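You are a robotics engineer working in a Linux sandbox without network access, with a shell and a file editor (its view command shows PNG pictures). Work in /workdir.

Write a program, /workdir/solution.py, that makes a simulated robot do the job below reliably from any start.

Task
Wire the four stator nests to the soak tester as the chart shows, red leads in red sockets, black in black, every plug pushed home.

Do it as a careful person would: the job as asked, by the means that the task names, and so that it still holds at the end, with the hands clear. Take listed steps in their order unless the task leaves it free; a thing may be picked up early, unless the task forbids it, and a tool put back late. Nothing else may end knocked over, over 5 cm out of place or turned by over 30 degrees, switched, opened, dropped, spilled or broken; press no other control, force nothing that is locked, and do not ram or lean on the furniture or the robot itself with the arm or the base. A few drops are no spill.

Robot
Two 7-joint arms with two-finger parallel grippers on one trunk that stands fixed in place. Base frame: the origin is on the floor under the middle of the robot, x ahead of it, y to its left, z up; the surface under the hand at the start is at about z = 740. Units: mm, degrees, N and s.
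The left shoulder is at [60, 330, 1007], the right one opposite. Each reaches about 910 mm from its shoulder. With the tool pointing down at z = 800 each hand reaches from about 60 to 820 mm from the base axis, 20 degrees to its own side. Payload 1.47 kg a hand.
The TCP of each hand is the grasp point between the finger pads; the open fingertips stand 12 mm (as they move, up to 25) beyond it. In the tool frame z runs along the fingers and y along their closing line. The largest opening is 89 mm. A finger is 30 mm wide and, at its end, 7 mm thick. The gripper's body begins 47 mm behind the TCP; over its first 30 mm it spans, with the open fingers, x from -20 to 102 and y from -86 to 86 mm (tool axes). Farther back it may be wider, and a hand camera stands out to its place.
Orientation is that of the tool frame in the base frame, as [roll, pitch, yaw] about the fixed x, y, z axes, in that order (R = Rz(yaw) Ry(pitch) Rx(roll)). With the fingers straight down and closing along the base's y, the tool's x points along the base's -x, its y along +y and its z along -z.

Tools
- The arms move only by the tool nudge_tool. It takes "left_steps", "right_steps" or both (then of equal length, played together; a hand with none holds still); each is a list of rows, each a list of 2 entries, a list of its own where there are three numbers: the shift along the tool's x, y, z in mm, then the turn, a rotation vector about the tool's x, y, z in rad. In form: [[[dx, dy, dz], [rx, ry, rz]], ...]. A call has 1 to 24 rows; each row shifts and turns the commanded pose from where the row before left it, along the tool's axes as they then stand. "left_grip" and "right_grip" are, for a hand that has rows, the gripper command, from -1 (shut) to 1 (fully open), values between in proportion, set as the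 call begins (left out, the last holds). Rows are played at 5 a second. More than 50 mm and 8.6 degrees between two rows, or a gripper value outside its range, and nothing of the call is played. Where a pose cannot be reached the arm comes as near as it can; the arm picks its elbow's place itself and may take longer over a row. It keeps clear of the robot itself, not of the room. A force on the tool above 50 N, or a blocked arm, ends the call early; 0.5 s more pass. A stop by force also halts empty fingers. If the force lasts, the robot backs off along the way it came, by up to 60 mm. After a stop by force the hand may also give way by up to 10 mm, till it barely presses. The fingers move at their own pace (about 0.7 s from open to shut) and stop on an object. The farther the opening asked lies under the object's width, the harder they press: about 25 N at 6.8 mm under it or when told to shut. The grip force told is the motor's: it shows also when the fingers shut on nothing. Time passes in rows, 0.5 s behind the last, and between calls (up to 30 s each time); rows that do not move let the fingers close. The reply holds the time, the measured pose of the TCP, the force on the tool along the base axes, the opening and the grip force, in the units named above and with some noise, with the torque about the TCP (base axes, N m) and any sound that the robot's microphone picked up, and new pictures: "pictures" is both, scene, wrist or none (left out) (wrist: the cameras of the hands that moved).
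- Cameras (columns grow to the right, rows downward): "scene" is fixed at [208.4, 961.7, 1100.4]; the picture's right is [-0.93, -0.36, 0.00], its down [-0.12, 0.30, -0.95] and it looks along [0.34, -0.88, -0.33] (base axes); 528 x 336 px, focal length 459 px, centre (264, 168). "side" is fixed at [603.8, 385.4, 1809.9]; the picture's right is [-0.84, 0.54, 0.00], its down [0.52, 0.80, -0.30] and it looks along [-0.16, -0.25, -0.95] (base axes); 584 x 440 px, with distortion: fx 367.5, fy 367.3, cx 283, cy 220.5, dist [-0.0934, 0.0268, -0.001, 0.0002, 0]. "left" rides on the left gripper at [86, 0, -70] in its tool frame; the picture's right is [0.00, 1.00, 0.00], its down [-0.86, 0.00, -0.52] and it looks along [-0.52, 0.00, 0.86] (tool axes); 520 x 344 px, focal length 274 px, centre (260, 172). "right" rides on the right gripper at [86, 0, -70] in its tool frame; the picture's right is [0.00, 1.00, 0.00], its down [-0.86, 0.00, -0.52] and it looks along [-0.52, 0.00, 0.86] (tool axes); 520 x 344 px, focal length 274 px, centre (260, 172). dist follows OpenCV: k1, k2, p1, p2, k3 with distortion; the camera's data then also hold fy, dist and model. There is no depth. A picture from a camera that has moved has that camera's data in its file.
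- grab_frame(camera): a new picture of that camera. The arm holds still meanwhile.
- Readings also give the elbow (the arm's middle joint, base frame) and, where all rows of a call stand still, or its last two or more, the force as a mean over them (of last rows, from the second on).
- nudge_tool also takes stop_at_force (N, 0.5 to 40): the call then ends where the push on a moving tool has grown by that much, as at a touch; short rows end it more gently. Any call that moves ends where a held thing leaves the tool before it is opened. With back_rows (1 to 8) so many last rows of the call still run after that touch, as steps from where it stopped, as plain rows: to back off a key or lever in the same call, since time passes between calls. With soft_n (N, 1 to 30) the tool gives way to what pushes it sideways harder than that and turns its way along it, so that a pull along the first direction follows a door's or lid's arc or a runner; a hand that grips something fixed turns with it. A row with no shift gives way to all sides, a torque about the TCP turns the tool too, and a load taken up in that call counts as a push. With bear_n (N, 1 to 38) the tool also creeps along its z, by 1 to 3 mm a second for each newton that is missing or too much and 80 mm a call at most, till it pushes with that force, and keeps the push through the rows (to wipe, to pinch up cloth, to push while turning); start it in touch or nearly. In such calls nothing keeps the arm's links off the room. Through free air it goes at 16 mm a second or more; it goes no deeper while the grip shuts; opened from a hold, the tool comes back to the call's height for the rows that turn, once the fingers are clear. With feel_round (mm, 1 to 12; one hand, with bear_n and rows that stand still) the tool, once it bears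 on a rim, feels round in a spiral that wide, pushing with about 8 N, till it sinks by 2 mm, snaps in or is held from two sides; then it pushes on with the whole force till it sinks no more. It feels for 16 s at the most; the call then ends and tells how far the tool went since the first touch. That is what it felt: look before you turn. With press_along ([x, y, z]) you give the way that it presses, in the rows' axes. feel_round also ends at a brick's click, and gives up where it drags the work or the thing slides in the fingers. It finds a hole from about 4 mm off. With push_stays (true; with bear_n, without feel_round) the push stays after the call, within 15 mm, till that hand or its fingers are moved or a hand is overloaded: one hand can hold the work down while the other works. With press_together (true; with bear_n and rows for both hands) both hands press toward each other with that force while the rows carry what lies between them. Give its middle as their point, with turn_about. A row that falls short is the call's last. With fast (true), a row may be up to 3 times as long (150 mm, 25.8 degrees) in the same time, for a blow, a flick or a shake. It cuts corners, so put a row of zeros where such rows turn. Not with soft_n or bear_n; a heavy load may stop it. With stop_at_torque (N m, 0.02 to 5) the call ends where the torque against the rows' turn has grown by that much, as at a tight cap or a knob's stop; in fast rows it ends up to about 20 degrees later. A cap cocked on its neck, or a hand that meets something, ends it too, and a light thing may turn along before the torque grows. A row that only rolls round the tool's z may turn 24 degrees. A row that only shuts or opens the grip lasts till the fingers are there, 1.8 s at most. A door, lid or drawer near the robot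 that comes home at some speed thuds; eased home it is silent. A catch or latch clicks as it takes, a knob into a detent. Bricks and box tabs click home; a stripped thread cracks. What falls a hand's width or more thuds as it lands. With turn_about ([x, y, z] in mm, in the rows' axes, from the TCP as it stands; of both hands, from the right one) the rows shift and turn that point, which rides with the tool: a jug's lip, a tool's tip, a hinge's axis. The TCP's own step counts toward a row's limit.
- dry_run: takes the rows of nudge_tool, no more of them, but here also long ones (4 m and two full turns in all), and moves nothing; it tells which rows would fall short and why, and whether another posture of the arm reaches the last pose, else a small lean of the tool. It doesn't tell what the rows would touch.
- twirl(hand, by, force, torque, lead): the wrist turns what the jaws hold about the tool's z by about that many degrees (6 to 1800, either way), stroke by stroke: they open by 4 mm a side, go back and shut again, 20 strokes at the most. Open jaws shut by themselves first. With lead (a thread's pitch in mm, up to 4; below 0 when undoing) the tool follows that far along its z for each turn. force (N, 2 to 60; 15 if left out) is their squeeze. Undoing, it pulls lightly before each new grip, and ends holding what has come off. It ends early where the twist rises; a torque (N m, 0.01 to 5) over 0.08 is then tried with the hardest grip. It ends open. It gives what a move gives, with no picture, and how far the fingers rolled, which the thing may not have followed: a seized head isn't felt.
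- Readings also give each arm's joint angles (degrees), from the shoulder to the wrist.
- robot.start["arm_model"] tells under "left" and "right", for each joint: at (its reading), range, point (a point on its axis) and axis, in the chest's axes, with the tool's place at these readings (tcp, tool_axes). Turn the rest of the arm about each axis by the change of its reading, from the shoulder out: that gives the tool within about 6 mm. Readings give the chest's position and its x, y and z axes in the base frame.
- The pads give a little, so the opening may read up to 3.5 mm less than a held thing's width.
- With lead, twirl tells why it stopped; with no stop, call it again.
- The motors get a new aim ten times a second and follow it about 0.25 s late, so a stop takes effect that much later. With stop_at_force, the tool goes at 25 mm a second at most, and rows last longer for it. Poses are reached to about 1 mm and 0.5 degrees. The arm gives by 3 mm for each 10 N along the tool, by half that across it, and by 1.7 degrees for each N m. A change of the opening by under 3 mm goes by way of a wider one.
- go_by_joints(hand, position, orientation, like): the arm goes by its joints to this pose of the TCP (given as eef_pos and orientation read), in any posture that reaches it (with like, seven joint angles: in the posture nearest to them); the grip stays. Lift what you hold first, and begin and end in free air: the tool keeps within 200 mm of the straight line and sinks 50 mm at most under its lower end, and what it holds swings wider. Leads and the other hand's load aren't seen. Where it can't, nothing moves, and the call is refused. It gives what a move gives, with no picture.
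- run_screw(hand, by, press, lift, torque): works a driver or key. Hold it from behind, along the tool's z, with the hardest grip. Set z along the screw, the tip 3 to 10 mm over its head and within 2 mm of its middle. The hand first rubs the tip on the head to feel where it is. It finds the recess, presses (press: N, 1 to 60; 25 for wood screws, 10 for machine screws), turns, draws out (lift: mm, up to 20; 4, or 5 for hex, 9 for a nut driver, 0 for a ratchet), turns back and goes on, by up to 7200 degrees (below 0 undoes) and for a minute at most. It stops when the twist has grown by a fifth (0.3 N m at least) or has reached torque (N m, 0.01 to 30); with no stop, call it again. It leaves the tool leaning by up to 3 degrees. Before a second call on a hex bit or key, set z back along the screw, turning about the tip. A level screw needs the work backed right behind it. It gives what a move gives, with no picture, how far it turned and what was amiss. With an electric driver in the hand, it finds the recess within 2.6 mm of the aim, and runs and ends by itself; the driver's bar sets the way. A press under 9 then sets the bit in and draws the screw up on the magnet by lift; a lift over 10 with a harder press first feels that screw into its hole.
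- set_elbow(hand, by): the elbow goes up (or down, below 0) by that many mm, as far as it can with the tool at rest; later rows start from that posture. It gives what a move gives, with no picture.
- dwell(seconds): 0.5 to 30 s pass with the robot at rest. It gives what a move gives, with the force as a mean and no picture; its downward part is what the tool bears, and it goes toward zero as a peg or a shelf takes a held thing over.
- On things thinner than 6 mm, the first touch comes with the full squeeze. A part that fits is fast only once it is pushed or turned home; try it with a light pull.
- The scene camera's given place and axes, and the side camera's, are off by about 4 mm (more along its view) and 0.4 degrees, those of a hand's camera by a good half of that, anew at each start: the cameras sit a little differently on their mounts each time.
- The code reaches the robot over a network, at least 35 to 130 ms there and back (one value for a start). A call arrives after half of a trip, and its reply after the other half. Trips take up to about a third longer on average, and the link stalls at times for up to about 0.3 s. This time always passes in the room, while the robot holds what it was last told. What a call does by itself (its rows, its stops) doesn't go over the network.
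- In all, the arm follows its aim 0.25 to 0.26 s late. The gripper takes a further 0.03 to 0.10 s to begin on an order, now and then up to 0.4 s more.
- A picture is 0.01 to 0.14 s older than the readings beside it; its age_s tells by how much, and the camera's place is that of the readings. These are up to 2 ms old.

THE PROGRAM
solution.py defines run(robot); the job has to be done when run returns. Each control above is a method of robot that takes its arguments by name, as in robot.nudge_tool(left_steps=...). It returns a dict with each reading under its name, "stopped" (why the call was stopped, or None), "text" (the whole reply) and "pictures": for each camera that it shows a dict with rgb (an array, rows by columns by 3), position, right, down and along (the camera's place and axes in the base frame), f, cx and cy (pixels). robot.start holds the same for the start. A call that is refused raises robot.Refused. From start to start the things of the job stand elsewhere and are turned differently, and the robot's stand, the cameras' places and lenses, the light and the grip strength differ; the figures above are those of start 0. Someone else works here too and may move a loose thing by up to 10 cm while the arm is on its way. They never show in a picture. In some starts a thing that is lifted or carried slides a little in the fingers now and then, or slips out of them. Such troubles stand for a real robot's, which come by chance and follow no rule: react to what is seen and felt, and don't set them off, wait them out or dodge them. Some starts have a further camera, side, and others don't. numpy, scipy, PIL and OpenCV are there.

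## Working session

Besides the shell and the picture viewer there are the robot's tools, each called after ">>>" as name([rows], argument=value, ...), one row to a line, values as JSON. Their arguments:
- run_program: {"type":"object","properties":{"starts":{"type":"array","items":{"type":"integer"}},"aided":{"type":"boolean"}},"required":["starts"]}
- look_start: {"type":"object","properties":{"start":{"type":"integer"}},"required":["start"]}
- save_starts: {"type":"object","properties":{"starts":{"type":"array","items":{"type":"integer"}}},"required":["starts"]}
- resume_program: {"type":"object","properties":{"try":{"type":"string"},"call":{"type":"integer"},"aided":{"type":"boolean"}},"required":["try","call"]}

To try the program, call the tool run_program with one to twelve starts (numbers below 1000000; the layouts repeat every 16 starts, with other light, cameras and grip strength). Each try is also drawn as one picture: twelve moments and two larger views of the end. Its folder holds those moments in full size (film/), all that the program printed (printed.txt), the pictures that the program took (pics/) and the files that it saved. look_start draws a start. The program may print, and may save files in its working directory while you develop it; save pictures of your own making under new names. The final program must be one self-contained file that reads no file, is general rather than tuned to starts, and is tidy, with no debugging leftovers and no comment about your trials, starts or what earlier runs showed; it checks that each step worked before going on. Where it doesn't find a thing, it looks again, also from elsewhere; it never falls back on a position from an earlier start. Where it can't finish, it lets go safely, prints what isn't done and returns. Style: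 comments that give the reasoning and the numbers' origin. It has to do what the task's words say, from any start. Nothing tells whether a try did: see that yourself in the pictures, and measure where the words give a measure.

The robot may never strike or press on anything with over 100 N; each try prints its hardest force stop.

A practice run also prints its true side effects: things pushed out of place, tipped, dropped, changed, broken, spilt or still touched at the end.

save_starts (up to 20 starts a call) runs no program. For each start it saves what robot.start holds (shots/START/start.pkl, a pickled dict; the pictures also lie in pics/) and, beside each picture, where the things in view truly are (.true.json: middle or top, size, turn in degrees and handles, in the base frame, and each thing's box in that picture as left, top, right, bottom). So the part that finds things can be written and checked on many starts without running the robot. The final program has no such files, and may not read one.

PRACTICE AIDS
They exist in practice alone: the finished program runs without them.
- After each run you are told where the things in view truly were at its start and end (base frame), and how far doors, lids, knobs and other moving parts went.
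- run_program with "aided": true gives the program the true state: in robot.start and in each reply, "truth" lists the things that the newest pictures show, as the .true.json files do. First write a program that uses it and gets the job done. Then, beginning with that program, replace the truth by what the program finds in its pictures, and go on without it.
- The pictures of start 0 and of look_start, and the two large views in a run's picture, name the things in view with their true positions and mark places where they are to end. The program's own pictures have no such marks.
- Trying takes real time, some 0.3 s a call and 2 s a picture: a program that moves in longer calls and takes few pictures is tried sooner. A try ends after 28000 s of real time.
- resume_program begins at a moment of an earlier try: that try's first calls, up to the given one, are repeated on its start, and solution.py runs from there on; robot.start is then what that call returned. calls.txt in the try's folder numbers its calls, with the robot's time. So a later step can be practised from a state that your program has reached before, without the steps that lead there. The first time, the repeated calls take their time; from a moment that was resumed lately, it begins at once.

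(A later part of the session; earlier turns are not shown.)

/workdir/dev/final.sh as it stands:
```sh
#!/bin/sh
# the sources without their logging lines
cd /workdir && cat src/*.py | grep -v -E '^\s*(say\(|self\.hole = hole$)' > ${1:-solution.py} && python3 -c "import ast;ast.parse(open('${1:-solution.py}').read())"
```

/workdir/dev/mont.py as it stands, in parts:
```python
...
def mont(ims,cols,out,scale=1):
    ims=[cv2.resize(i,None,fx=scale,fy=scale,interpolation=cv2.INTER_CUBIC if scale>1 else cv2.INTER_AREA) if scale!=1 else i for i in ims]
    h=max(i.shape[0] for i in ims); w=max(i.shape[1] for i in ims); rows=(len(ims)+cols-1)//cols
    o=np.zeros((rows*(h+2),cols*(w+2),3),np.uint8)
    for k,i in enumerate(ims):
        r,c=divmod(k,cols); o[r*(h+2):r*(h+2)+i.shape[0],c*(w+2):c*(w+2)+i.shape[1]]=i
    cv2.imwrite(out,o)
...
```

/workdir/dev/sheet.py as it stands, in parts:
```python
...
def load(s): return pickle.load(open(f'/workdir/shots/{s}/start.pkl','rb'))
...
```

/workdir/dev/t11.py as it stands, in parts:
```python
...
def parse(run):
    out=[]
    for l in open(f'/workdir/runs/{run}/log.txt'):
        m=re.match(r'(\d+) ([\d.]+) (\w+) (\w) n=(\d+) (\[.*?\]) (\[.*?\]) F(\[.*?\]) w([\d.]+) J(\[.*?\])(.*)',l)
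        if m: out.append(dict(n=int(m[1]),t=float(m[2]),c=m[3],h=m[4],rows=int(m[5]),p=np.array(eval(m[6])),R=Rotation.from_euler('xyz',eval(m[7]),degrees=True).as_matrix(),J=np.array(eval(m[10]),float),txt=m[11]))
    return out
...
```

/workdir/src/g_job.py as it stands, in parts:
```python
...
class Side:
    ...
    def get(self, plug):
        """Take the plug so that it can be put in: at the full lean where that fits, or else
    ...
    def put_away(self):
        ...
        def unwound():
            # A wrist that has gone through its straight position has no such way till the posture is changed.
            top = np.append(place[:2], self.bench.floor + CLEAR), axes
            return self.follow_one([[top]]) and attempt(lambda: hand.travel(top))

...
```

View /workdir/runs/030_start47/film.png

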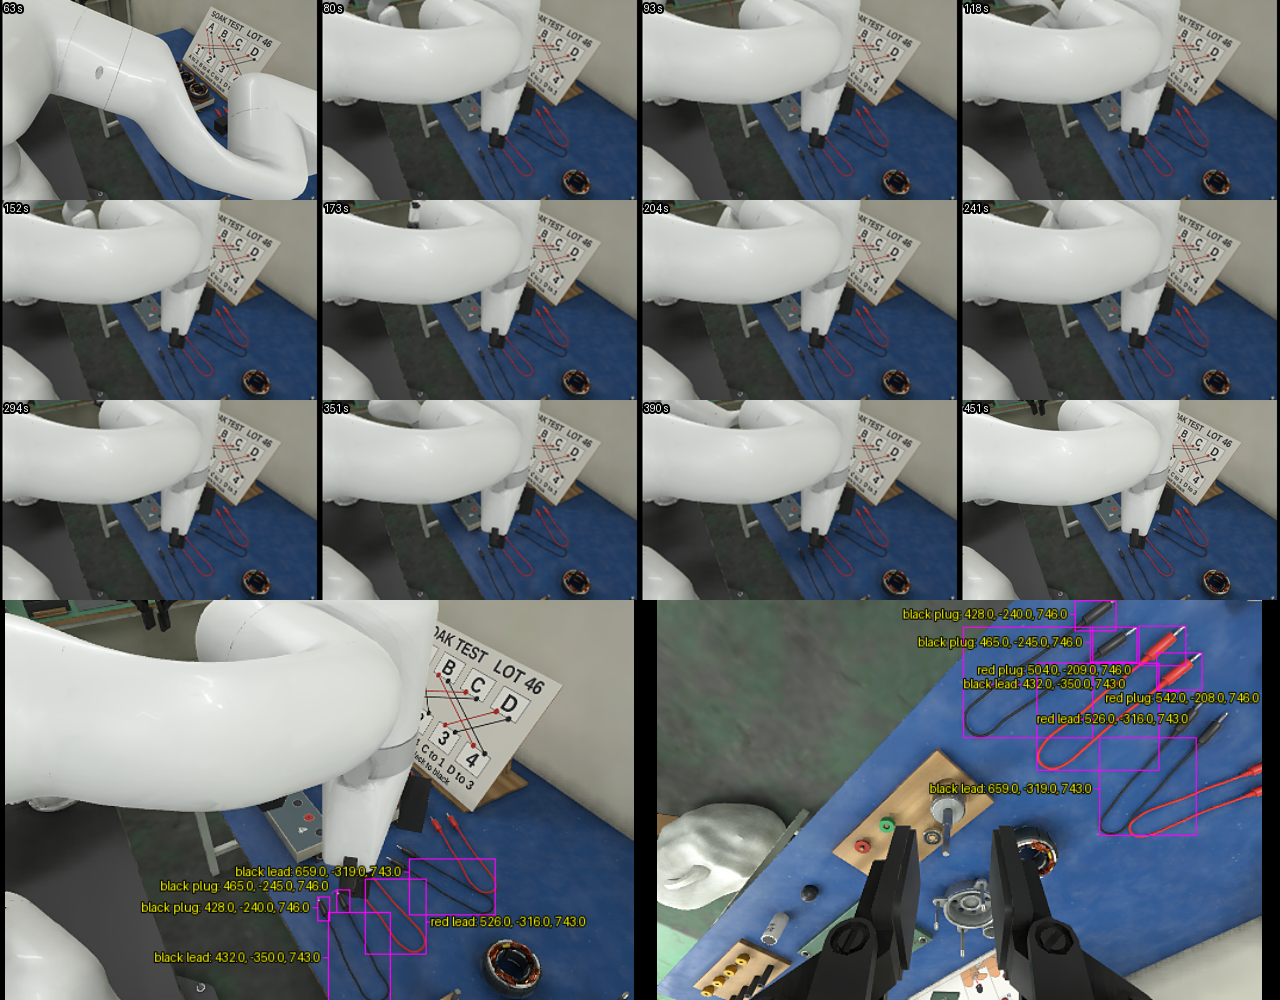

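```bash
cd /workdir && grep votes runs/030_start47/say.txt | grep -v 'False \[-1, -1'; grep -E '^(22[3-9]|23[0-3]|26[5-9]|27[0-4]) ' runs/030_start47/log.txt | cut -c1-170
```

```text
[281 439] votes (0, 1) True [1, 1]
[281 439] votes (0, 7) False [0, -1]
[281 439] votes (1, 5) True [1, 1]
[281 439] votes (1, 7) False [0, -1]
223 337.0 nudge l n=6 [485.3, 187.5, 800.1] [-179.2, 32.7, -158.2] F[-7.2, 3.2, 19.0] w12.1 J[-4, 9, 25, 143, -84, 24, -60] 
224 338.4 nudge l n=1 [486.3, 186.8, 800.1] [-179.3, 32.8, -158.3] F[-0.1, -0.4, 0.5] w16.8 J[-4, 9, 25, 143, -84, 25, -60] 
225 339.3 nudge l n=2 [485.5, 188.3, 803.5] [-179.0, 31.7, -158.1] F[0.2, 1.1, 0.7] w16.8 J[-4, 8, 25, 143, -81, 23, -63] 
226 340.3 nudge l n=2 [484.9, 186.5, 804.5] [-179.4, 32.8, -158.3] F[0.0, -0.3, 0.0] w16.8 J[-4, 8, 25, 143, -83, 24, -61] 
227 341.2 nudge l n=2 [486.1, 187.9, 804.2] [-179.3, 32.8, -158.3] F[-0.5, -0.3, -0.1] w16.8 J[-4, 8, 25, 143, -83, 24, -61] 
228 342.2 nudge l n=1 [485.9, 188.0, 804.1] [-179.4, 32.8, -158.3] F[-0.6, 0.3, 0.8] w12.0 J[-4, 8, 25, 143, -83, 24, -61] 
229 343.9 nudge l n=6 [486.3, 187.7, 803.1] [-179.0, 33.7, -158.3] F[-5.8, 2.9, 18.8] w12.0 J[-3, 8, 25, 143, -86, 24, -59] 
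230 345.7 nudge l n=1 [486.0, 187.7, 803.2] [-179.0, 33.7, -158.3] F[0.3, -1.2, 0.1] w27.8 J[-3, 8, 25, 143, -86, 24, -59] 
231 dry ok
232 347.1 nudge l n=4 [473.1, 182.8, 875.4] [-178.8, 32.8, -158.1] F[0.2, -0.4, 0.4] w27.8 J[-2, -8, 26, 149, -55, 23, -86] 
233 dry ok
265 420.5 nudge l n=6 [595.1, -9.8, 799.7] [-179.5, 33.0, -160.4] F[-8.6, 5.3, 16.4] w12.5 J[76, 45, -43, 106, -2, 23, -112] 
266 422.3 nudge l n=1 [594.7, -9.7, 799.7] [-179.5, 33.0, -160.4] F[0.7, 0.6, 0.3] w17.1 J[76, 45, -43, 106, -3, 23, -111] 
267 423.2 nudge l n=2 [595.7, -9.9, 801.1] [-179.6, 32.3, -160.9] F[0.0, 0.1, -0.2] w17.1 J[75, 44, -42, 106, -3, 23, -112] 
268 424.2 nudge l n=2 [594.7, -9.7, 803.8] [-179.5, 33.0, -160.4] F[0.4, 1.2, -0.7] w17.1 J[76, 44, -43, 106, -3, 23, -111] 
269 425.1 nudge l n=1 [594.8, -9.8, 803.8] [-179.5, 33.0, -160.4] F[0.0, -0.3, 0.4] w12.5 J[76, 44, -43, 106, -3, 23, -111] 
270 426.9 nudge l n=6 [596.3, -9.7, 803.2] [-179.2, 33.9, -159.9] F[-8.1, 4.2, 17.9] w12.5 J[77, 45, -44, 106, -3, 22, -110] 
271 428.6 nudge l n=1 [595.4, -9.6, 803.2] [-179.2, 33.9, -159.8] F[-0.1, 0.7, 0.7] w27.7 J[77, 45, -44, 106, -4, 22, -110] 
272 dry ok
273 430.0 nudge l n=4 [583.0, -13.6, 873.5] [-179.7, 32.9, -160.6] F[-0.9, 0.1, 0.8] w28.7 J[80, 35, -46, 107, -8, 31, -111] 
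274 dry ok
```

View /workdir/runs/030_start47/end.png

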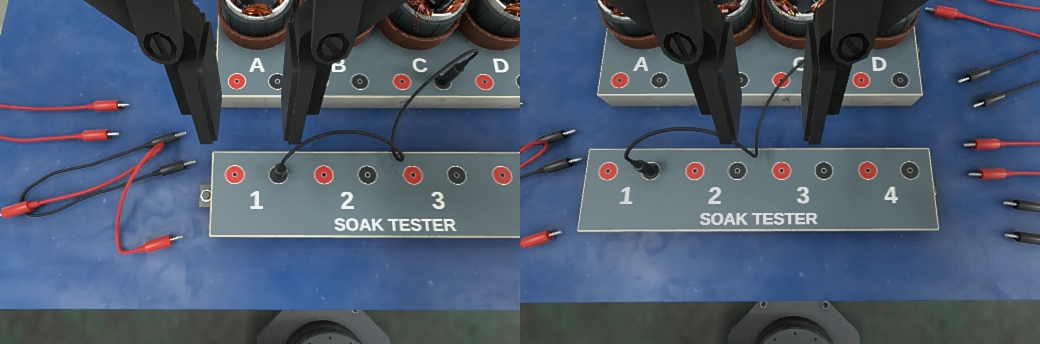

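```bash
cd /workdir && cp -r src old/src_v9 && sh dev/final.sh && wc -l solution.py && awk 'length>120{print FILENAME": "FNR}' solution.py; grep -n -i -E 'say\(|trial|start [0-9]|runs?\b.*show|debug|pickle|open\(' solution.py; python3 -m pyflakes solution.py 2>&1 | head; python3 - <<'E'
import ast,re,collections
s=open('/workdir/solution.py').read(); t=ast.parse(s)
names=set()
for n in ast.walk(t):
    if isinstance(n,(ast.FunctionDef,ast.ClassDef)): names.add(n.name)
    elif isinstance(n,ast.Name) and isinstance(n.ctx,ast.Store): names.add(n.id)
    elif isinstance(n,ast.Attribute) and isinstance(n.ctx,ast.Store): names.add(n.attr)
    elif isinstance(n,ast.alias): names.add(n.asname or n.name)
    elif isinstance(n,ast.arg): names.add(n.arg)
used={n.id for n in ast.walk(t) if isinstance(n,ast.Name) and isinstance(n.ctx,ast.Load)}|{n.attr for n in ast.walk(t) if isinstance(n,ast.Attribute) and isinstance(n.ctx,ast.Load)}
print('unused',sorted(names-used))
for f in ast.walk(t):
    if isinstance(f,ast.FunctionDef):
        st={n.id for n in ast.walk(f) if isinstance(n,ast.Name) and isinstance(n.ctx,ast.Store)}|{a.arg for a in f.args.args}
        ld={n.id for n in ast.walk(f) if isinstance(n,ast.Name) and isinstance(n.ctx,ast.Load)}
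        u=st-ld-{'_','self','cls'}
        if u: print(f.name,u)
import builtins
print('undefined',{n.id for n in ast.walk(t) if isinstance(n,ast.Name)}-names-set(dir(builtins)))
E
cat src/c_chart.py src/d_scene.py
```

```text
1704 solution.py
python3.13: No module named pyflakes
unused ['_', '__init__', 'run']
undefined {'why'}


# ---------------------------------------------------------------- the chart

def read_chart(view):
    """The tester's port (0 to 3) for each of the nests A to D, or None.
    The chart joins an upper row of red dots, A to D, to a lower one, 1 to 4, by red lines."""
    red = redness(view.rgb).astype(np.float32)
    thick = cv2.morphologyEx((red > 0.5).astype(np.uint8) * view.clear, cv2.MORPH_OPEN, disc(2))
    _, _, boxes, middles = cv2.connectedComponentsWithStats(thick)
    green = view.rgb[..., 1].astype(np.uint8)
    paper = cv2.medianBlur(green, 25) > 0.6 * np.percentile(green, 90)
    dots = np.array([m for (_, _, w, h, _), m in zip(boxes[1:], middles[1:])
                     if max(w, h) < 20 and paper[int(m[1]), int(m[0])]])
    if len(dots) != 8:
        return None
    rays = np.array([view.ray(dot) for dot in dots])
    order = np.argsort(-rays[:, 2] / rays[:, 0])
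    nests, ports = (dots[row[np.argsort(-rays[row, 1] / rays[row, 0])]] for row in (order[:4], order[4:]))
    # A line is some 2 px wide and paler than a dot; black lines cross it here and there.
    tint = cv2.dilate(red - np.median(red), disc(1))
    share = np.linspace(0.1, 0.9, 60)[:, None]
    drawn = np.array([[np.mean(ndimage.map_coordinates(tint, (a + share * (b - a)).T[::-1], order=1) > 0.15)
                       for b in ports] for a in nests])
    rows, columns = linear_sum_assignment(-drawn)
    chosen = drawn[rows, columns]
    drawn[rows, columns] = 0
    return columns.tolist() if chosen.min() > max(0.6, drawn.max() + 0.15) else None


# ---------------------------------------------------------- what is around

RED, BLACK, METAL = 0, 1, 2   # the first two are also the parity of their sockets' columns


def table_blue(view):
    """The bench mat's blueness in this picture, whatever the camera's colour cast."""
    blue = blueness(view.rgb)[view.clear > 0]
    return max(float(np.percentile(blue, 80)), 0.12)


def plug_stands(view, place, colour):
    """In a slanting view of a socket, from the colour where the barrel's top would be:
    1 for a plug, -1 for none, 0 where fingers or cords leave it open."""
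    across = unit(np.cross(place - view.placed()[0], UP))
    rgb, seen = view.at(place + np.arange(20, 27)[:, None, None] * UP + np.arange(-4, 5)[:, None] * across)
    box, _ = view.at(place + 15 * np.array([heading(a) for a in range(0, 360, 15)]))
    red = redness(rgb) > 0.5
    lead = red | (rgb[..., 1] < 0.8 * np.percentile(box[:, 1], 65))
    own = red if colour == RED else lead & ~red
    return int(seen.all()) * (int(own.mean() > 0.8) - int(lead.mean() < 0.6 and own.mean() < 0.35))


def cord_side(view, hole, row):
    """0 if a socket's white ring is whole; else 1 or -1 for the side, along the row, where more of it is covered."""
    if socket_pixel(view, hole, 4) is not None:
        return 0
    spokes = np.array([heading(a) for a in np.arange(0, 360, 7.5)])
    green = view.at(hole + spokes[:, None] * (SOCKET_RADIUS + np.arange(0, 2, 0.5))[:, None])[0][..., 1].mean(1)
    return 1 if ramp(green / np.percentile(green, 75), 0.7, 0.45) @ spokes @ row > 0 else -1


class Ground:
    """Heights over the bench: the boxes, whatever else stands there, and the plugs put in."""

    def __init__(self, bench):
        self.bench = bench
        self.grid = Grid.around(bench.middle, np.array([480, 820]), 4.0)
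        self.fixed = bench.heights(self.grid.xy)
        self.things = np.zeros(self.grid.shape)
        self.table = np.ones(self.grid.shape, bool)
        self.standing = set()   # (row, column) of the sockets that hold a plug
        self._update()

    def _update(self):
        self.heights = np.maximum(self.fixed, self.things)
        for socket in self.standing:
            near = np.linalg.norm(self.grid.xy - self.bench.sockets[socket][:2], axis=2) < PLUG_RADIUS + 1
            self.heights[near] = BOX_HEIGHT + BARREL + RELIEF
        arches = self.heights + 25 * (self.heights == BOX_HEIGHT + BARREL + RELIEF)   # a cord rises from its plug
        self.grown = {margin: cv2.dilate(heights, disc(margin // 4))
                      for margin, heights in ((4, self.heights), (8, self.heights), (16, arches))}

    def note(self, socket, filled):
        (self.standing.add if filled else self.standing.discard)(socket)
        self._update()

    def carve(self, views):
        """Whatever hides the blue mat in all views is a thing; it ends, at the most,
        at the height where a line of sight passes over it and meets the mat."""
        mats = [(blueness(v.rgb) > 0.55 * table_blue(v)).astype(np.float32) for v in views]
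        sure = [cv2.erode(mat, disc(1)) for mat in mats]

        def free(points, masks):
            looks = [view.at(points, mask) for view, mask in zip(views, masks)]
            return np.any([(value > 0.9) & seen for value, seen in looks], axis=0)

        mat = free(self.grid.points(self.bench.floor), mats).astype(np.uint8)
        outline = cv2.convexHull(cv2.findNonZero(cv2.morphologyEx(mat, cv2.MORPH_OPEN, disc(3))))
        self.table = cv2.fillConvexPoly(np.zeros_like(mat), outline, 1) > 0
        ahead, left = self.bench.local(self.grid.xy)
        boxes = (np.abs(left) < self.bench.end + 50) & (np.abs(ahead - 38) < 170)
        hidden = cv2.morphologyEx((self.table & (mat == 0) & ~boxes).astype(np.uint8), cv2.MORPH_OPEN, disc(1))
        hidden = ndimage.binary_fill_holes(hidden).astype(np.uint8)
        hidden = cv2.morphologyEx(hidden, cv2.MORPH_OPEN, disc(5)) > 0   # leads make no patch 44 across
        hidden = cv2.dilate(hidden.astype(np.uint8), disc(3)).astype(bool) & (mat == 0) & ~boxes | hidden
        self.things = np.zeros(self.grid.shape)
        for height in range(10, 360, 10):
            self.things[hidden] = height
            if height >= 190:   # only the chart behind the nests is taken to be taller
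                hidden &= ahead > self.bench.row + 140
            if hidden.any():
                hidden[hidden] = ~free(self.grid.points(self.bench.floor + height)[hidden], sure)
        self._update()

    def room(self, points, margin):
        """Height of the points over what is under them or within the margin beside."""
        index = np.rint((points[..., :2] - self.grid.low) / self.grid.cell).astype(int)
        index = np.clip(index, 0, np.array(self.grid.shape) - 1)
        return points[..., 2] - self.bench.floor - self.grown[margin][index[..., 0], index[..., 1]]

    def shade(self, view, grid):
        """Cells of a grid on the bench that something hides from the view."""
        xy, eye = grid.xy[::3, ::3], view.placed()[0] - self.bench.floor * UP
        hidden = np.zeros(xy.shape[:2], bool)
        for level in (8, 18, 29, 40, 54, 67, 81, 120, 160):
            share = min((level - PLUG_RADIUS) / (eye[2] - PLUG_RADIUS), 1)
            hidden |= self.grid.sample(self.heights, xy + share * (eye[:2] - xy), order=0) > level
        return np.kron(hidden, np.ones((3, 3), bool))[:grid.shape[0], :grid.shape[1]]


class Plug:
    """A lying plug: the middle of its barrel and the heading of its pin."""

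    def __init__(self, colour, middle, yaw):
        self.colour, self.middle, self.yaw = colour, np.asarray(middle), wrap(yaw)
        self.score = 0.0                        # how well the pictures show it
        self.partner, self.cord = None, None    # the lead's other plug, and the way there

    def point(self, along, across=0.0):
        along, across = np.asarray(along)[..., None], np.asarray(across)[..., None]
        return self.middle + along * heading(self.yaw) + across * heading(self.yaw + 90)

    def matches(self, other, distance, angle):
        return np.linalg.norm(self.middle - other.middle) < distance and abs(wrap(self.yaw - other.yaw)) < angle

    def overlaps(self, other):
        apart = other.middle - self.middle
        return abs(apart @ heading(self.yaw)) < 24 and abs(apart @ heading(self.yaw + 90)) < 9


def plug_pattern():
    """Places (along, across) round a barrel's middle, and two sets of weights for its colour.
    The first counts it where only a barrel reaches and on the cord, and against it all round
    those; the second tells how lopsided the barrel is, as a bare cord would fill one side."""
    along, across = np.mgrid[-42:43, -12:13].astype(float)
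    side = np.abs(across)
    barrel, tail, pin = np.abs(along) < 14, along < -14, (along > 14) & (along < 26)
    rim = barrel & (side > 2) & (side < 6)
    parts = ((rim, 0.75),
             (barrel & (side > 7), -0.4),
             (tail & (side < 2), 0.25),
             (tail & (along > -30) & (side > 3) & (side < 8), -0.3),
             (pin & (side > 2) & (side < 8), -0.3),
             ((along > 29) & (side < 4), -0.25))
    weights = sum(weight * part / part.sum() for part, weight in parts)
    return along, across, np.stack([weights, 0.75 * rim * np.sign(across) / rim.sum()])


class Survey:
    """Maps, from above, of how much each millimetre looks like a red or a black lead."""

    ALONG, ACROSS, WEIGHTS = plug_pattern()

    def __init__(self, ground, views, middle, half):
        self.ground = ground
        self.grid = grid = Grid.around(middle, np.asarray(half), 1.0)
        self.level = ground.bench.floor + PLUG_RADIUS
        taken = ((ground.things > 0) | (ground.fixed > 0) | ~ground.table).astype(np.uint8)
        self.open = ground.grid.sample(cv2.dilate(taken, disc(1)), grid.xy, order=0) == 0
        maps, seen = map(np.array, zip(*[self._look(view) for view in views]))
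        near = np.array([np.linalg.norm(grid.points(self.level) - view.placed()[0], axis=2) ** -2
                         for view in views]) * seen
        self.seen = seen.any(0)
        self.mean = ((maps * near[:, None]).sum(0) / (near.sum(0) + 1e-12)).astype(np.float32)
        self.most = maps.max(0)
        self.leads = np.maximum(self.mean[RED], self.mean[BLACK])

    def _look(self, view):
        rgb, seen = view.at(self.grid.points(self.level))
        seen &= self.open & ~self.ground.shade(view, self.grid)
        usual = np.median(rgb[seen], axis=0) if seen.any() else 0
        around = cv2.medianBlur(np.where(seen[..., None], rgb, usual).astype(np.uint8), 41).astype(np.float32)
        light = rgb[..., 2] / (around[..., 2] + 1)
        tint = blueness(rgb) / np.maximum(blueness(around), 0.4 * table_blue(view))
        black = ramp(light, 1.1, 0.85) * ramp(tint, 0.8, 0.35)   # shadows are as dark, but stay blue
        red = redness(rgb) * ramp(-blueness(rgb), 0.0, 0.3)
        fringe = cv2.dilate(red, disc(2))   # red and blue blur into a dark grey
        metal = ramp(rgb[..., 1] / (around[..., 1] + 1), 1.15, 1.7) * (1 - red)
        return np.stack([red, black * (1 - fringe), metal]) * seen, seen

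    def _score(self, pose, colour):
        plug = Plug(colour, [*pose[:2], self.level], pose[2])
        values = self.grid.sample(self.mean[colour], plug.point(self.ALONG, self.ACROSS))
        match, lopsided = (self.WEIGHTS * values).sum((1, 2))
        return match - abs(lopsided)

    def _glint(self, plug):
        """Of the bare pin: it tells a plug's front from its back, and a plug from a shadow."""
        points = plug.point(np.arange(16, 27)[:, None], np.arange(-2, 3))
        return self.grid.sample(self.mean[METAL], points).max(1).mean()

    def plugs(self, colour, least=0.5):
        """The plugs of a colour, best first: sought every 15 degrees, then fitted."""
        offsets = np.moveaxis(np.indices((89, 89)) - 44, 0, -1)
        yaws, scores = np.arange(-180.0, 180.0, 15.0), []
        for yaw in yaws:
            index = [offsets @ heading(yaw)[:2] - self.ALONG[0, 0], offsets @ heading(yaw + 90)[:2] - self.ACROSS[0, 0]]
            match, lopsided = (cv2.filter2D(self.mean[colour], -1, ndimage.map_coordinates(w, index, order=1))
                               for w in self.WEIGHTS)
            scores.append(match - np.abs(lopsided))
        scores = np.array(scores)
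        best, found = scores.max(0), []
        for i, j in zip(*np.nonzero((best > least - 0.15) & (best == ndimage.maximum_filter(best, 9)))):
            first = np.append(self.grid.xy[i, j], yaws[scores[:, i, j].argmax()])
            simplex = first + np.vstack([np.zeros(3), np.diag([1.5, 1.5, 6.0])])
            fit = minimize(lambda pose: -self._score(pose, colour), first, method="Nelder-Mead",
                           options=dict(initial_simplex=simplex, xatol=0.1, fatol=1))
            for pose in (fit.x, fit.x + [0, 0, 180]):
                plug = Plug(colour, [*pose[:2], self.level], pose[2])
                plug.score = 0.75 * self._score(pose, colour) + 0.25 * self._glint(plug)
                found.append(plug)
        plugs = []
        for plug in sorted(found, key=lambda p: -p.score):
            if plug.score > least and not any(p.overlaps(plug) for p in plugs):
                plugs.append(plug)
        return plugs

    def busy(self, *gone):
        """How much of leads, or of anything but mat, lies round each place once these plugs and their cords are gone.
        A cord through the place counts 1, a plug on it 3; from 45 away they count an eighth of that."""
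        others = np.maximum(ramp(self.leads, 0.15, 0.7), 0.4 * ~self.open).astype(np.float32)
        lines = [line for p in gone if p for line in (p.point([-BARREL, BARREL])[:, :2], p.cord)]
        cells = [np.rint((line - self.grid.low)[:, ::-1]).astype(np.int32) for line in lines if line is not None]
        return 13 * cv2.GaussianBlur(cv2.polylines(others, cells, False, 0, 17), (0, 0), 22)

    def follow(self, plug, length):
        """Follow a plug's cord in steps of 4. After each step this gives the 400 likeliest
        ways, the best first, with their headings (radians) and their mean evidence."""
        own, other = self.most[plug.colour], self.most[1 - plug.colour]
        # What is hidden, or crossed by the other colour, speaks neither for nor against.
        own = cv2.GaussianBlur(ramp(own, 0.1, 0.7), (0, 0), 1.0)
        evidence = np.maximum(own, 0.45 * np.maximum(cv2.dilate(other, disc(2)), ~self.seen))
        bends = np.radians([0, -5, 5, -11, 11, -20, 20, -32, 32])
        ways = plug.point(-BARREL / 2 - RELIEF)[None, None, :2]
        angle, total = np.radians([plug.yaw + 180]), np.zeros(1)
        for step in range(1, int(length / 4)):
            parent = np.repeat(np.arange(len(ways)), len(bends))
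            angle = (angle[:, None] + bends).ravel()
            place = ways[parent, -1] + 4 * np.c_[np.cos(angle), np.sin(angle)]
            total = (total[:, None] - 1.5 * bends ** 2).ravel() + self.grid.sample(evidence, place, outside=0.45)
            order = np.argsort(-total)
            state = np.rint(np.c_[place / 3, wrap(np.degrees(angle)) / 12][order]).astype(int) @ [1, 1 << 12, 1 << 24]
            keep = order[np.sort(np.unique(state, return_index=True)[1])[:400]]
            ways = np.concatenate([ways[parent[keep]], place[keep, None]], axis=1)
            angle, total = angle[keep], total[keep]
            yield ways, angle, total / step

    def cords(self, plug, others):
        """For each of the others, the best way from this plug of about a cord's length: (evidence, way)."""
        best = [(0.0, None)] * len(others)
        for ways, angle, evidence in itertools.islice(self.follow(plug, CORD + 60), int((CORD - 50) / 4), None):
            for n, other in enumerate(others):
                there = np.linalg.norm(ways[:, -1] - other.point(-BARREL / 2 - RELIEF)[:2], axis=1) < 8
                there &= np.cos(angle - np.radians(other.yaw)) > 0.7
                if there.any() and evidence[there][0] > best[n][0]:
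                    best[n] = (evidence[there][0], ways[there][0])
        return best
```

>>> run_program(starts=[145,148,149,150,156,158])

```text
start 145: the program ran to its end; ended at 1344 s after 790 calls; force stops 0; side effects: none; picture: runs/031_start145/film.png
truly, at the start (base frame, mm): red lead middle [558.0, 449.0, 743.0]; red plug middle [505.0, 354.0, 746.0], turned -19.0 degrees; red plug middle [540.0, 341.0, 746.0], turned -18.0 degrees; black lead middle [571.0, -338.0, 744.0]; black plug middle [502.0, -256.0, 746.0], turned 27.0 degrees; black plug middle [534.0, -232.0, 746.0], turned 26.0 degrees; red lead middle [586.0, -340.0, 744.0]; red plug middle [590.0, -232.0, 746.0], turned 152.0 degrees; red plug middle [630.0, -238.0, 746.0], turned 168.0 degrees; black lead middle [595.0, 489.0, 743.0]; black plug middle [600.0, 380.0, 746.0], turned -24.0 degrees; black plug middle [636.0, 388.0, 746.0], turned 21.0 degrees; red lead middle [712.0, 455.0, 743.0]; red plug middle [702.0, 346.0, 746.0], turned 9.0 degrees; red plug middle [739.0, 349.0, 746.0], turned 120.0 degrees; black lead middle [689.0, -332.0, 743.0]
truly, at the end (base frame, mm): red lead middle [703.0, 161.0, 830.0]; red plug middle [604.0, 145.0, 782.0], turned 136.0 degrees; red plug middle [717.0, 243.0, 782.0], turned 142.0 degrees; black lead middle [702.0, -26.0, 838.0]; black plug middle [604.0, -1.0, 782.0], turned -107.0 degrees; black plug middle [717.0, -99.0, 782.0], turned 168.0 degrees; red lead middle [703.0, 28.0, 817.0]; red plug middle [604.0, -51.0, 782.0], turned -179.0 degrees; red plug middle [717.0, 145.0, 782.0], turned 116.0 degrees; black lead middle [702.0, 119.0, 817.0]; black plug middle [604.0, 195.0, 782.0], turned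 -156.0 degrees; black plug middle [717.0, -1.0, 782.0], turned -104.0 degrees; red lead middle [700.0, 167.0, 808.0]; red plug middle [604.0, 243.0, 782.0], turned -162.0 degrees; red plug middle [717.0, 47.0, 782.0], turned -121.0 degrees; black lead middle [701.0, -22.0, 810.0]
the chart says A to 2, B to 4, C to 1, D to 3
right hand: the fingers do not close well on the plug
all eight leads are wired

start 148: the program ran to its end; ended at 2179 s after 1228 calls; force stops 0; side effects: none; picture: runs/031_start148/film.png
truly, at the start (base frame, mm): red lead middle [454.0, 484.0, 743.0]; red plug middle [424.0, 378.0, 746.0], turned -1.0 degrees; red plug middle [462.0, 375.0, 746.0], turned 109.0 degrees; black lead middle [381.0, -312.0, 742.0]; black plug middle [418.0, -208.0, 746.0], turned 151.0 degrees; black plug middle [451.0, -227.0, 746.0], turned 151.0 degrees; red lead middle [498.0, -319.0, 743.0]; red plug middle [495.0, -210.0, 746.0], turned 178.0 degrees; red plug middle [533.0, -216.0, 746.0], turned -154.0 degrees; black lead middle [525.0, 464.0, 743.0]; black plug middle [510.0, 355.0, 746.0], turned 175.0 degrees; black plug middle [548.0, 357.0, 746.0], turned 12.0 degrees; red lead middle [611.0, 487.0, 745.0]; red plug middle [585.0, 380.0, 746.0], turned 179.0 degrees; red plug middle [623.0, 379.0, 746.0], turned 177.0 degrees; black lead middle [593.0, -316.0, 743.0]
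truly, at the end (base frame, mm): red lead middle [570.0, 144.0, 792.0]; red plug middle [617.0, 47.0, 782.0], turned 150.0 degrees; red plug middle [504.0, 243.0, 782.0], turned -155.0 degrees; black lead middle [571.0, -28.0, 793.0]; black plug middle [504.0, -1.0, 782.0], turned 168.0 degrees; black plug middle [617.0, -99.0, 782.0], turned -114.0 degrees; red lead middle [598.0, 25.0, 807.0]; red plug middle [504.0, -51.0, 782.0], turned 156.0 degrees; red plug middle [617.0, 145.0, 782.0], turned 114.0 degrees; black lead middle [567.0, 94.0, 794.0]; black plug middle [617.0, -1.0, 782.0], turned 167.0 degrees; black plug middle [504.0, 195.0, 782.0], turned -178.0 degrees; red lead middle [598.0, 158.0, 824.0]; red plug middle [617.0, 243.0, 782.0], turned -28.0 degrees; red plug middle [504.0, 145.0, 782.0], turned -71.0 degrees; black lead middle [570.0, 1.0, 792.0]
the chart says A to 2, B to 4, C to 1, D to 3
right hand: the plug sits askew in the fingers
right hand: the lead's other plug is not seen within reach
right hand: the plug sits askew in the fingers
right hand: the plug sits askew in the fingers
right hand: the plug sits askew in the fingers
right hand: the plug sits askew in the fingers
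right hand: the plug sits askew in the fingers
the left hand fell short of its aim
the left hand fell short of its aim
left hand: the plug sits askew in the fingers
right hand: the fingers do not close well on the plug
all eight leads are wired

start 149: the program ran to its end; ended at 1418 s after 818 calls; force stops 0; side effects: none; picture: runs/031_start149/film.png
truly, at the start (base frame, mm): red lead middle [532.0, 425.0, 743.0]; red plug middle [505.0, 319.0, 746.0], turned 1.0 degrees; red plug middle [543.0, 316.0, 746.0], turned 111.0 degrees; black lead middle [533.0, -311.0, 743.0]; black plug middle [516.0, -203.0, 746.0], turned -8.0 degrees; black plug middle [554.0, -204.0, 746.0], turned -173.0 degrees; red lead middle [608.0, -325.0, 743.0]; red plug middle [592.0, -217.0, 746.0], turned -175.0 degrees; red plug middle [631.0, -218.0, 746.0], turned -148.0 degrees; black lead middle [609.0, 447.0, 743.0]; black plug middle [604.0, 338.0, 746.0], turned 180.0 degrees; black plug middle [642.0, 343.0, 746.0], turned 17.0 degrees; red lead middle [712.0, 451.0, 743.0]; red plug middle [678.0, 347.0, 746.0], turned -3.0 degrees; red plug middle [716.0, 342.0, 746.0], turned 107.0 degrees; black lead middle [725.0, -323.0, 743.0]
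truly, at the end (base frame, mm): red lead middle [700.0, 166.0, 832.0]; red plug middle [604.0, 145.0, 782.0], turned 118.0 degrees; red plug middle [717.0, 243.0, 782.0], turned 168.0 degrees; black lead middle [706.0, -16.0, 838.0]; black plug middle [717.0, -99.0, 782.0], turned -173.0 degrees; black plug middle [604.0, -1.0, 782.0], turned 158.0 degrees; red lead middle [671.0, 47.0, 797.0]; red plug middle [717.0, 145.0, 782.0], turned -134.0 degrees; red plug middle [604.0, -51.0, 782.0], turned 158.0 degrees; black lead middle [701.0, 121.0, 830.0]; black plug middle [604.0, 195.0, 783.0], turned -152.0 degrees; black plug middle [717.0, -1.0, 783.0], turned 34.0 degrees; red lead middle [701.0, 168.0, 812.0]; red plug middle [604.0, 243.0, 782.0], turned -158.0 degrees; red plug middle [717.0, 47.0, 782.0], turned -109.0 degrees; black lead middle [702.0, -23.0, 814.0]
the chart says A to 2, B to 4, C to 1, D to 3
the right hand was stopped: stopped in row 2 (right hand): the force on the tool changed by as much as was asked; the commanded pose now lies on the row's line, as far along as the tool got
the right hand was stopped: stopped in row 1 (right hand): the force on the tool changed by as much as was asked; the commanded pose now lies on the row's line, as far along as the tool got
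the right hand was stopped: stopped in row 3 (right hand): the force on the tool changed by as much as was asked; the commanded pose now lies on the row's line, as far along as the tool got
left hand: the fingers do not close well on the plug
all eight leads are wired

start 150: the program ran to its end; ended at 1499 s after 878 calls; force stops 0; side effects: none; picture: runs/031_start150/film.png
truly, at the start (base frame, mm): red lead middle [540.0, 506.0, 744.0]; red plug middle [479.0, 413.0, 746.0], turned 152.0 degrees; red plug middle [515.0, 401.0, 746.0], turned 157.0 degrees; black lead middle [465.0, -271.0, 743.0]; black plug middle [473.0, -161.0, 746.0], turned -21.0 degrees; black plug middle [510.0, -171.0, 746.0], turned 174.0 degrees; red lead middle [565.0, -280.0, 743.0]; red plug middle [550.0, -172.0, 746.0], turned -175.0 degrees; red plug middle [588.0, -174.0, 746.0], turned -148.0 degrees; black lead middle [590.0, 476.0, 744.0]; black plug middle [573.0, 370.0, 746.0], turned -180.0 degrees; black plug middle [610.0, 366.0, 746.0], turned -176.0 degrees; red lead middle [682.0, 477.0, 743.0]; red plug middle [658.0, 370.0, 746.0], turned 2.0 degrees; red plug middle [695.0, 369.0, 746.0], turned 112.0 degrees; black lead middle [666.0, -231.0, 743.0]
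truly, at the end (base frame, mm): red lead middle [635.0, 221.0, 822.0]; red plug middle [554.0, 195.0, 782.0], turned 117.0 degrees; red plug middle [667.0, 293.0, 782.0], turned 159.0 degrees; black lead middle [641.0, 37.0, 806.0]; black plug middle [554.0, 49.0, 782.0], turned -103.0 degrees; black plug middle [667.0, -49.0, 782.0], turned -169.0 degrees; red lead middle [643.0, 66.0, 831.0]; red plug middle [554.0, 97.0, 782.0], turned 171.0 degrees; red plug middle [667.0, -1.0, 782.0], turned -179.0 degrees; black lead middle [635.0, 156.0, 814.0]; black plug middle [667.0, 49.0, 782.0], turned 110.0 degrees; black plug middle [554.0, 245.0, 782.0], turned -161.0 degrees; red lead middle [596.0, 185.0, 807.0]; red plug middle [554.0, 293.0, 782.0], turned -161.0 degrees; red plug middle [667.0, 97.0, 782.0], turned -20.0 degrees; black lead middle [650.0, 29.0, 802.0]
the chart says A to 2, B to 4, C to 1, D to 3
left hand: there is no clear way down
right hand: the lead's other plug is not seen within reach
right hand: the plug sits askew in the fingers
all eight leads are wired

start 156: the program ran to its end; ended at 1485 s after 903 calls; force stops 0; side effects: none; picture: runs/031_start156/film.png
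truly, at the start (base frame, mm): red lead middle [412.0, 472.0, 743.0]; red plug middle [407.0, 362.0, 746.0], turned 13.0 degrees; red plug middle [445.0, 367.0, 746.0], turned 123.0 degrees; black lead middle [403.0, -307.0, 743.0]; black plug middle [392.0, -198.0, 746.0], turned -10.0 degrees; black plug middle [430.0, -201.0, 746.0], turned -176.0 degrees; red lead middle [529.0, -329.0, 743.0]; red plug middle [517.0, -217.0, 746.0], turned 177.0 degrees; red plug middle [555.0, -226.0, 746.0], turned 179.0 degrees; black lead middle [476.0, 476.0, 743.0]; black plug middle [481.0, 367.0, 746.0], turned -175.0 degrees; black plug middle [519.0, 375.0, 746.0], turned 22.0 degrees; red lead middle [563.0, 441.0, 743.0]; red plug middle [565.0, 332.0, 746.0], turned 16.0 degrees; red plug middle [602.0, 339.0, 746.0], turned 126.0 degrees; black lead middle [575.0, -347.0, 744.0]
truly, at the end (base frame, mm): red lead middle [609.0, 175.0, 839.0]; red plug middle [504.0, 145.0, 782.0], turned 118.0 degrees; red plug middle [617.0, 243.0, 782.0], turned 173.0 degrees; black lead middle [571.0, 0.0, 794.0]; black plug middle [617.0, 97.0, 782.0], turned -162.0 degrees; black plug middle [504.0, -99.0, 782.0], turned 174.0 degrees; red lead middle [572.0, 47.0, 795.0]; red plug middle [617.0, 145.0, 782.0], turned -152.0 degrees; red plug middle [504.0, -51.0, 782.0], turned 153.0 degrees; black lead middle [573.0, 100.0, 797.0]; black plug middle [617.0, -1.0, 782.0], turned 149.0 degrees; black plug middle [504.0, 195.0, 782.0], turned -158.0 degrees; red lead middle [600.0, 166.0, 810.0]; red plug middle [504.0, 243.0, 782.0], turned 179.0 degrees; red plug middle [617.0, 47.0, 782.0], turned -102.0 degrees; black lead middle [538.0, -80.0, 839.0]
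the chart says A to 2, B to 4, C to 1, D to 3
left hand: there is no clear way down
left hand: the left hand was stopped: stopped in row 3 (left hand): the held thing left the tool; the commanded pose is now the measured one
right hand: there is no clear way down
all eight leads are wired

start 158: the program ran to its end; ended at 1239 s after 733 calls; force stops 0; side effects: none; picture: runs/031_start158/film.png
truly, at the start (base frame, mm): red lead middle [434.0, 408.0, 744.0]; red plug middle [399.0, 305.0, 746.0], turned 171.0 degrees; red plug middle [434.0, 299.0, 746.0], turned 175.0 degrees; black lead middle [463.0, -351.0, 743.0]; black plug middle [403.0, -261.0, 746.0], turned 24.0 degrees; black plug middle [436.0, -243.0, 746.0], turned 24.0 degrees; red lead middle [504.0, -398.0, 743.0]; red plug middle [480.0, -284.0, 746.0], turned 171.0 degrees; red plug middle [537.0, -298.0, 746.0], turned -5.0 degrees; black lead middle [479.0, 369.0, 743.0]; black plug middle [522.0, 268.0, 746.0], turned -160.0 degrees; black plug middle [553.0, 290.0, 746.0], turned 45.0 degrees; red lead middle [628.0, 387.0, 743.0]; red plug middle [614.0, 279.0, 746.0], turned 8.0 degrees; red plug middle [652.0, 280.0, 746.0], turned 118.0 degrees; black lead middle [608.0, -395.0, 743.0]
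truly, at the end (base frame, mm): red lead middle [581.0, 132.0, 810.0]; red plug middle [504.0, 94.0, 782.0], turned 135.0 degrees; red plug middle [617.0, 193.0, 782.0], turned 150.0 degrees; black lead middle [578.0, -76.0, 798.0]; black plug middle [504.0, -51.0, 782.0], turned -112.0 degrees; black plug middle [617.0, -149.0, 782.0], turned -149.0 degrees; red lead middle [572.0, -7.0, 806.0]; red plug middle [617.0, 95.0, 782.0], turned -147.0 degrees; red plug middle [504.0, -101.0, 782.0], turned -179.0 degrees; black lead middle [602.0, 70.0, 826.0]; black plug middle [504.0, 145.0, 782.0], turned -167.0 degrees; black plug middle [617.0, -51.0, 782.0], turned -115.0 degrees; red lead middle [601.0, 115.0, 805.0]; red plug middle [504.0, 193.0, 782.0], turned -159.0 degrees; red plug middle [617.0, -3.0, 782.0], turned -117.0 degrees; black lead middle [604.0, -61.0, 817.0]
the chart says A to 2, B to 4, C to 1, D to 3
all eight leads are wired
```

```bash
cd /workdir; ls runs/031_start145/pics | tail -6; cat > dev/last.py <<'E'
import sys,glob,cv2
sys.path.insert(0,'/workdir/dev'); from mont import mont
L=[]
for d in sys.argv[1:]:
    fs=sorted(glob.glob(d+'/pics/*.png'),key=lambda f:int(f.split('/')[-1].split('_')[0]))
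    i=cv2.imread(fs[-1])[::-1,::-1][90:330].copy(); i=cv2.resize(i,None,fx=1.8,fy=1.8,interpolation=cv2.INTER_CUBIC); cv2.putText(i,d[-3:],(3,22),0,0.8,(0,255,255),2); L.append(i)
mont(L,2,'/workdir/out/m.png',1)
E
python3 dev/last.py runs/031_*
```

```text
829_right.json
829_right.png
842_right.json
842_right.png
845_right.json
845_right.png
```

View /workdir/out/m.png

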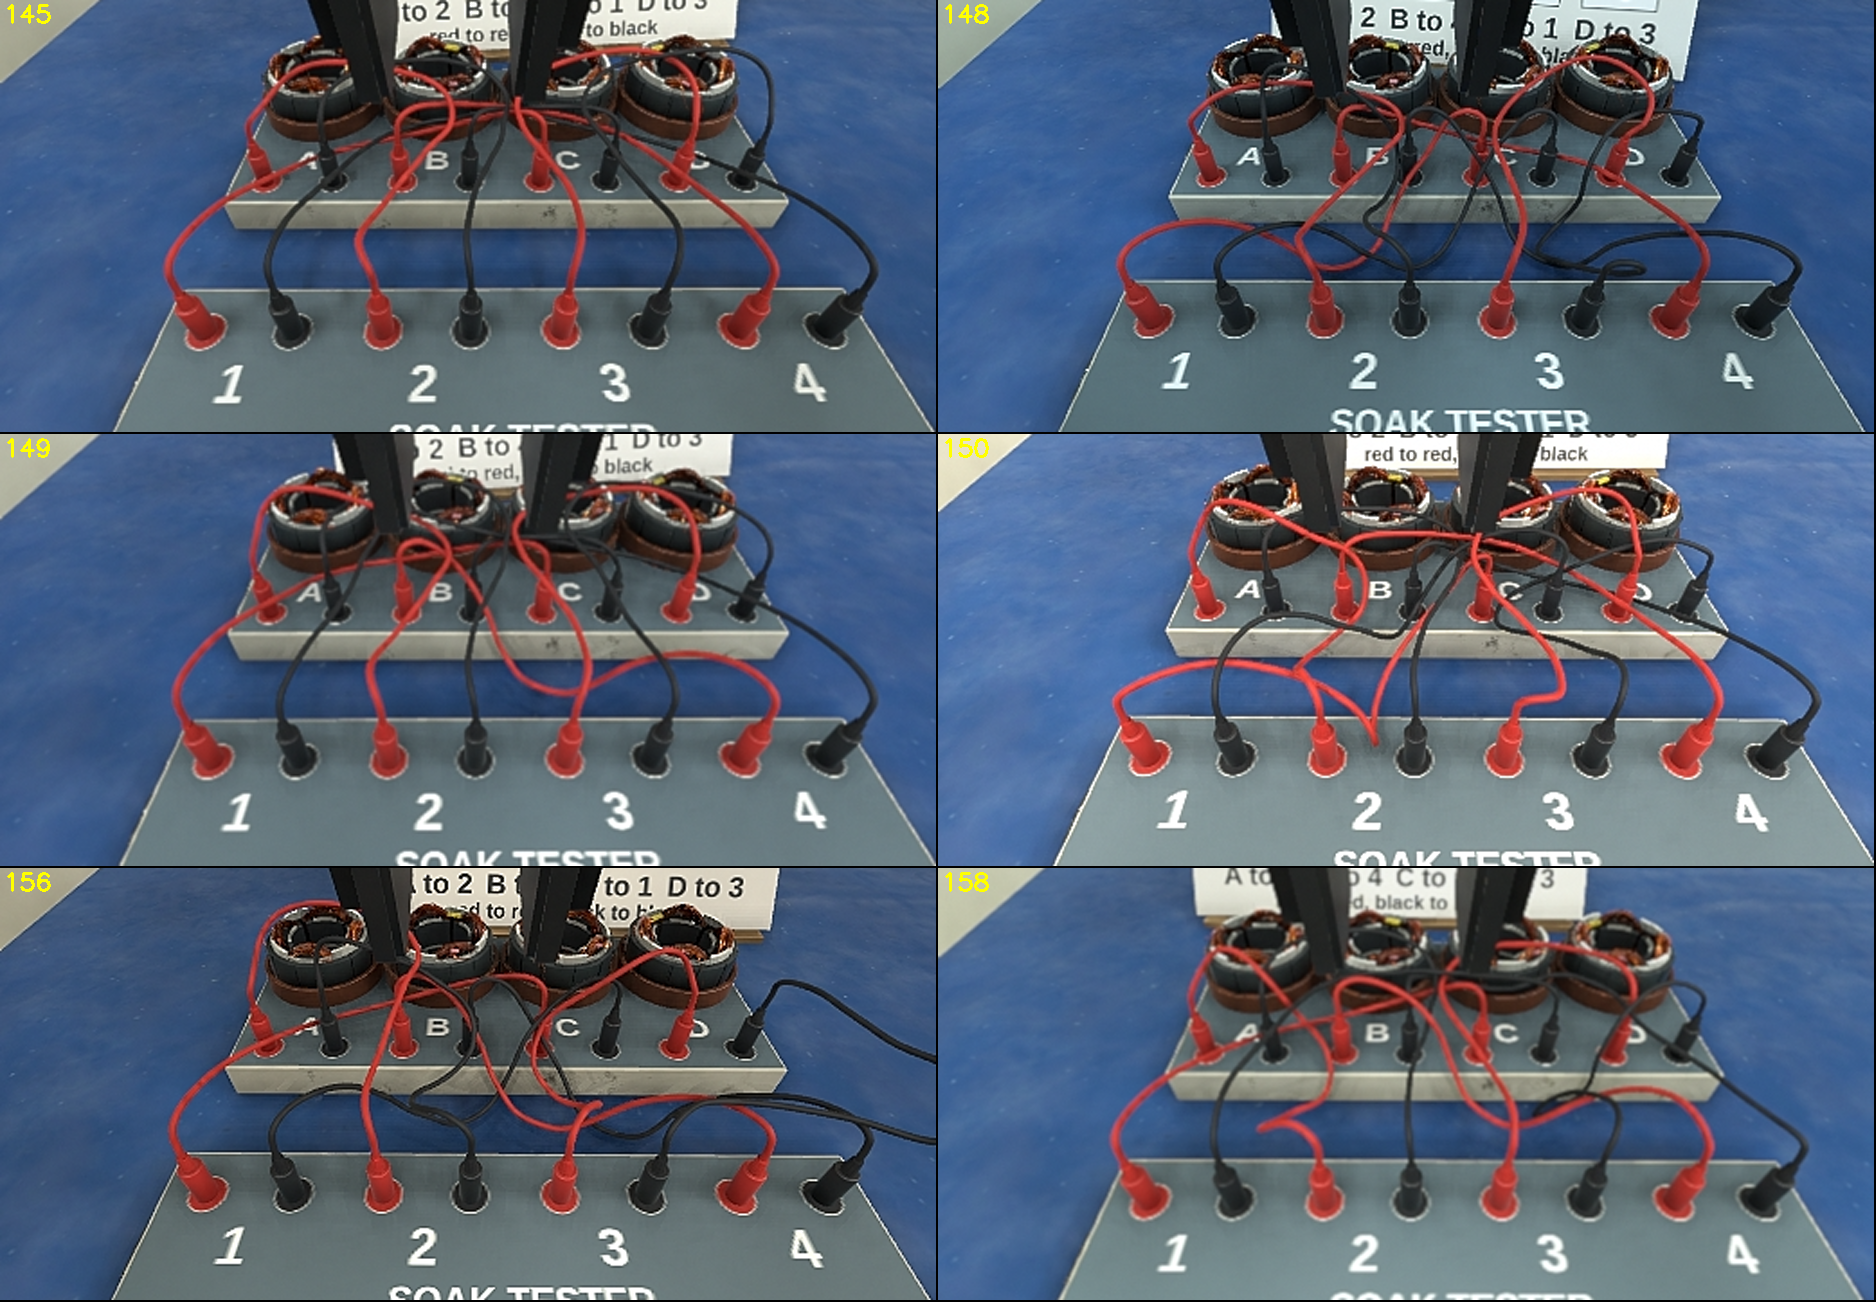

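```bash
cd /workdir && ls runs/031_start148/pics/*.png | sed 's/.*\///;s/_left.png/l/;s/_right.png/r/' | sort -n | tr '\n' ' '; cat runs/031_start148/pics/$(ls runs/031_start148/pics | grep json | sed -n 50p); sed -n 200,204p runs/031_start148/calls.txt; cat > dev/pics.py <<'E'
import sys,glob,cv2,json
sys.path.insert(0,'/workdir/dev'); from mont import mont
# pics.py run from to cols scale [maxz]
d,a,b,c,s=sys.argv[1:6]; mz=float(sys.argv[6]) if len(sys.argv)>6 else 9999; L=[]
for f in sorted(glob.glob(f'runs/{d}/pics/*.png'),key=lambda f:int(f.split('/')[-1].split('_')[0])):
    n=int(f.split('/')[-1].split('_')[0])
    if int(a)<=n<=int(b):
        j=json.load(open(f[:-3]+'json')); p=j.get('position') or j.get('place')
        if p[2]<mz:
            i=cv2.imread(f); cv2.putText(i,f.split('/')[-1][:-4],(3,26),0,1,(0,255,255),2); L.append(i)
print(len(L)); mont(L,int(c),'/workdir/out/m.png',float(s))
E
python3 dev/pics.py 031_start148 80 800 9 0.42 990
```

```text
000_scene.png 000_side.png 000l 000r 005l 009l 012l 016l 022r 025r 029r 032r 038l 042l 045l 048l 052l 055l 058l 064r 067r 071r 074r 077r 081r 087l 090l 095l 102l 112l 135l 138l 143l 150l 154l 161l 182r 185r 190r 196r 201r 210r 231r 234r 237r 240r 244r 252r 261r 281r 284r 288r 294r 299r 305r 327l 330l 334l 341l 350l 371l 375l 379l 385l 389l 396l 423r 426r 430r 437r 445r 465r 468r 472r 475r 479r 482r 500r 524r 527r 530r 533r 536r 540r 544r 549r 553r 557r 565r 590r 593r 596r 599r 603r 609r 617r 635r 638r 641r 644r 648r 654r 663r 685r 688r 692r 695r 698r 701r 705r 711r 719r 746r 749r 753r 759r 763r 770r 797l 800l 804l 810l 818l 838l 841l 845l 852l 858l 882r 885r 889r 895r 904r 925r 928r 932r 938r 944r 964r 967r 970r 973r 977r 983r 989r 1011l 1014l 1040l 1043l 1047l 1064l 1068l 1076l 1093l 1096l 1099l 1102l 1106l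 1114l 1122l 1135l 1138l 1142l 1148l 1152l 1158l 1177l 1180l 1185r 1188r 1192r 1205r 1208r 1211r 1214r 1218r 1224r 1232r 1251r 1254r 1258r 1264r 1270r 1290r 1293r {"position": [577.8, 423.1, 876.7], "right": [0.6924, 0.7215, 0.0036], "down": [0.6311, -0.6031, -0.4878], "along": [-0.3497, 0.3401, -0.8729], "f": 274.1, "cx": 260.0, "cy": 172.0, "age_s": 0.016}200 300.1 s grab_frame
201 300.2 s dry_run
202 302.5 s nudge_tool
203 302.6 s grab_frame
204 302.8 s dry_run
47
```

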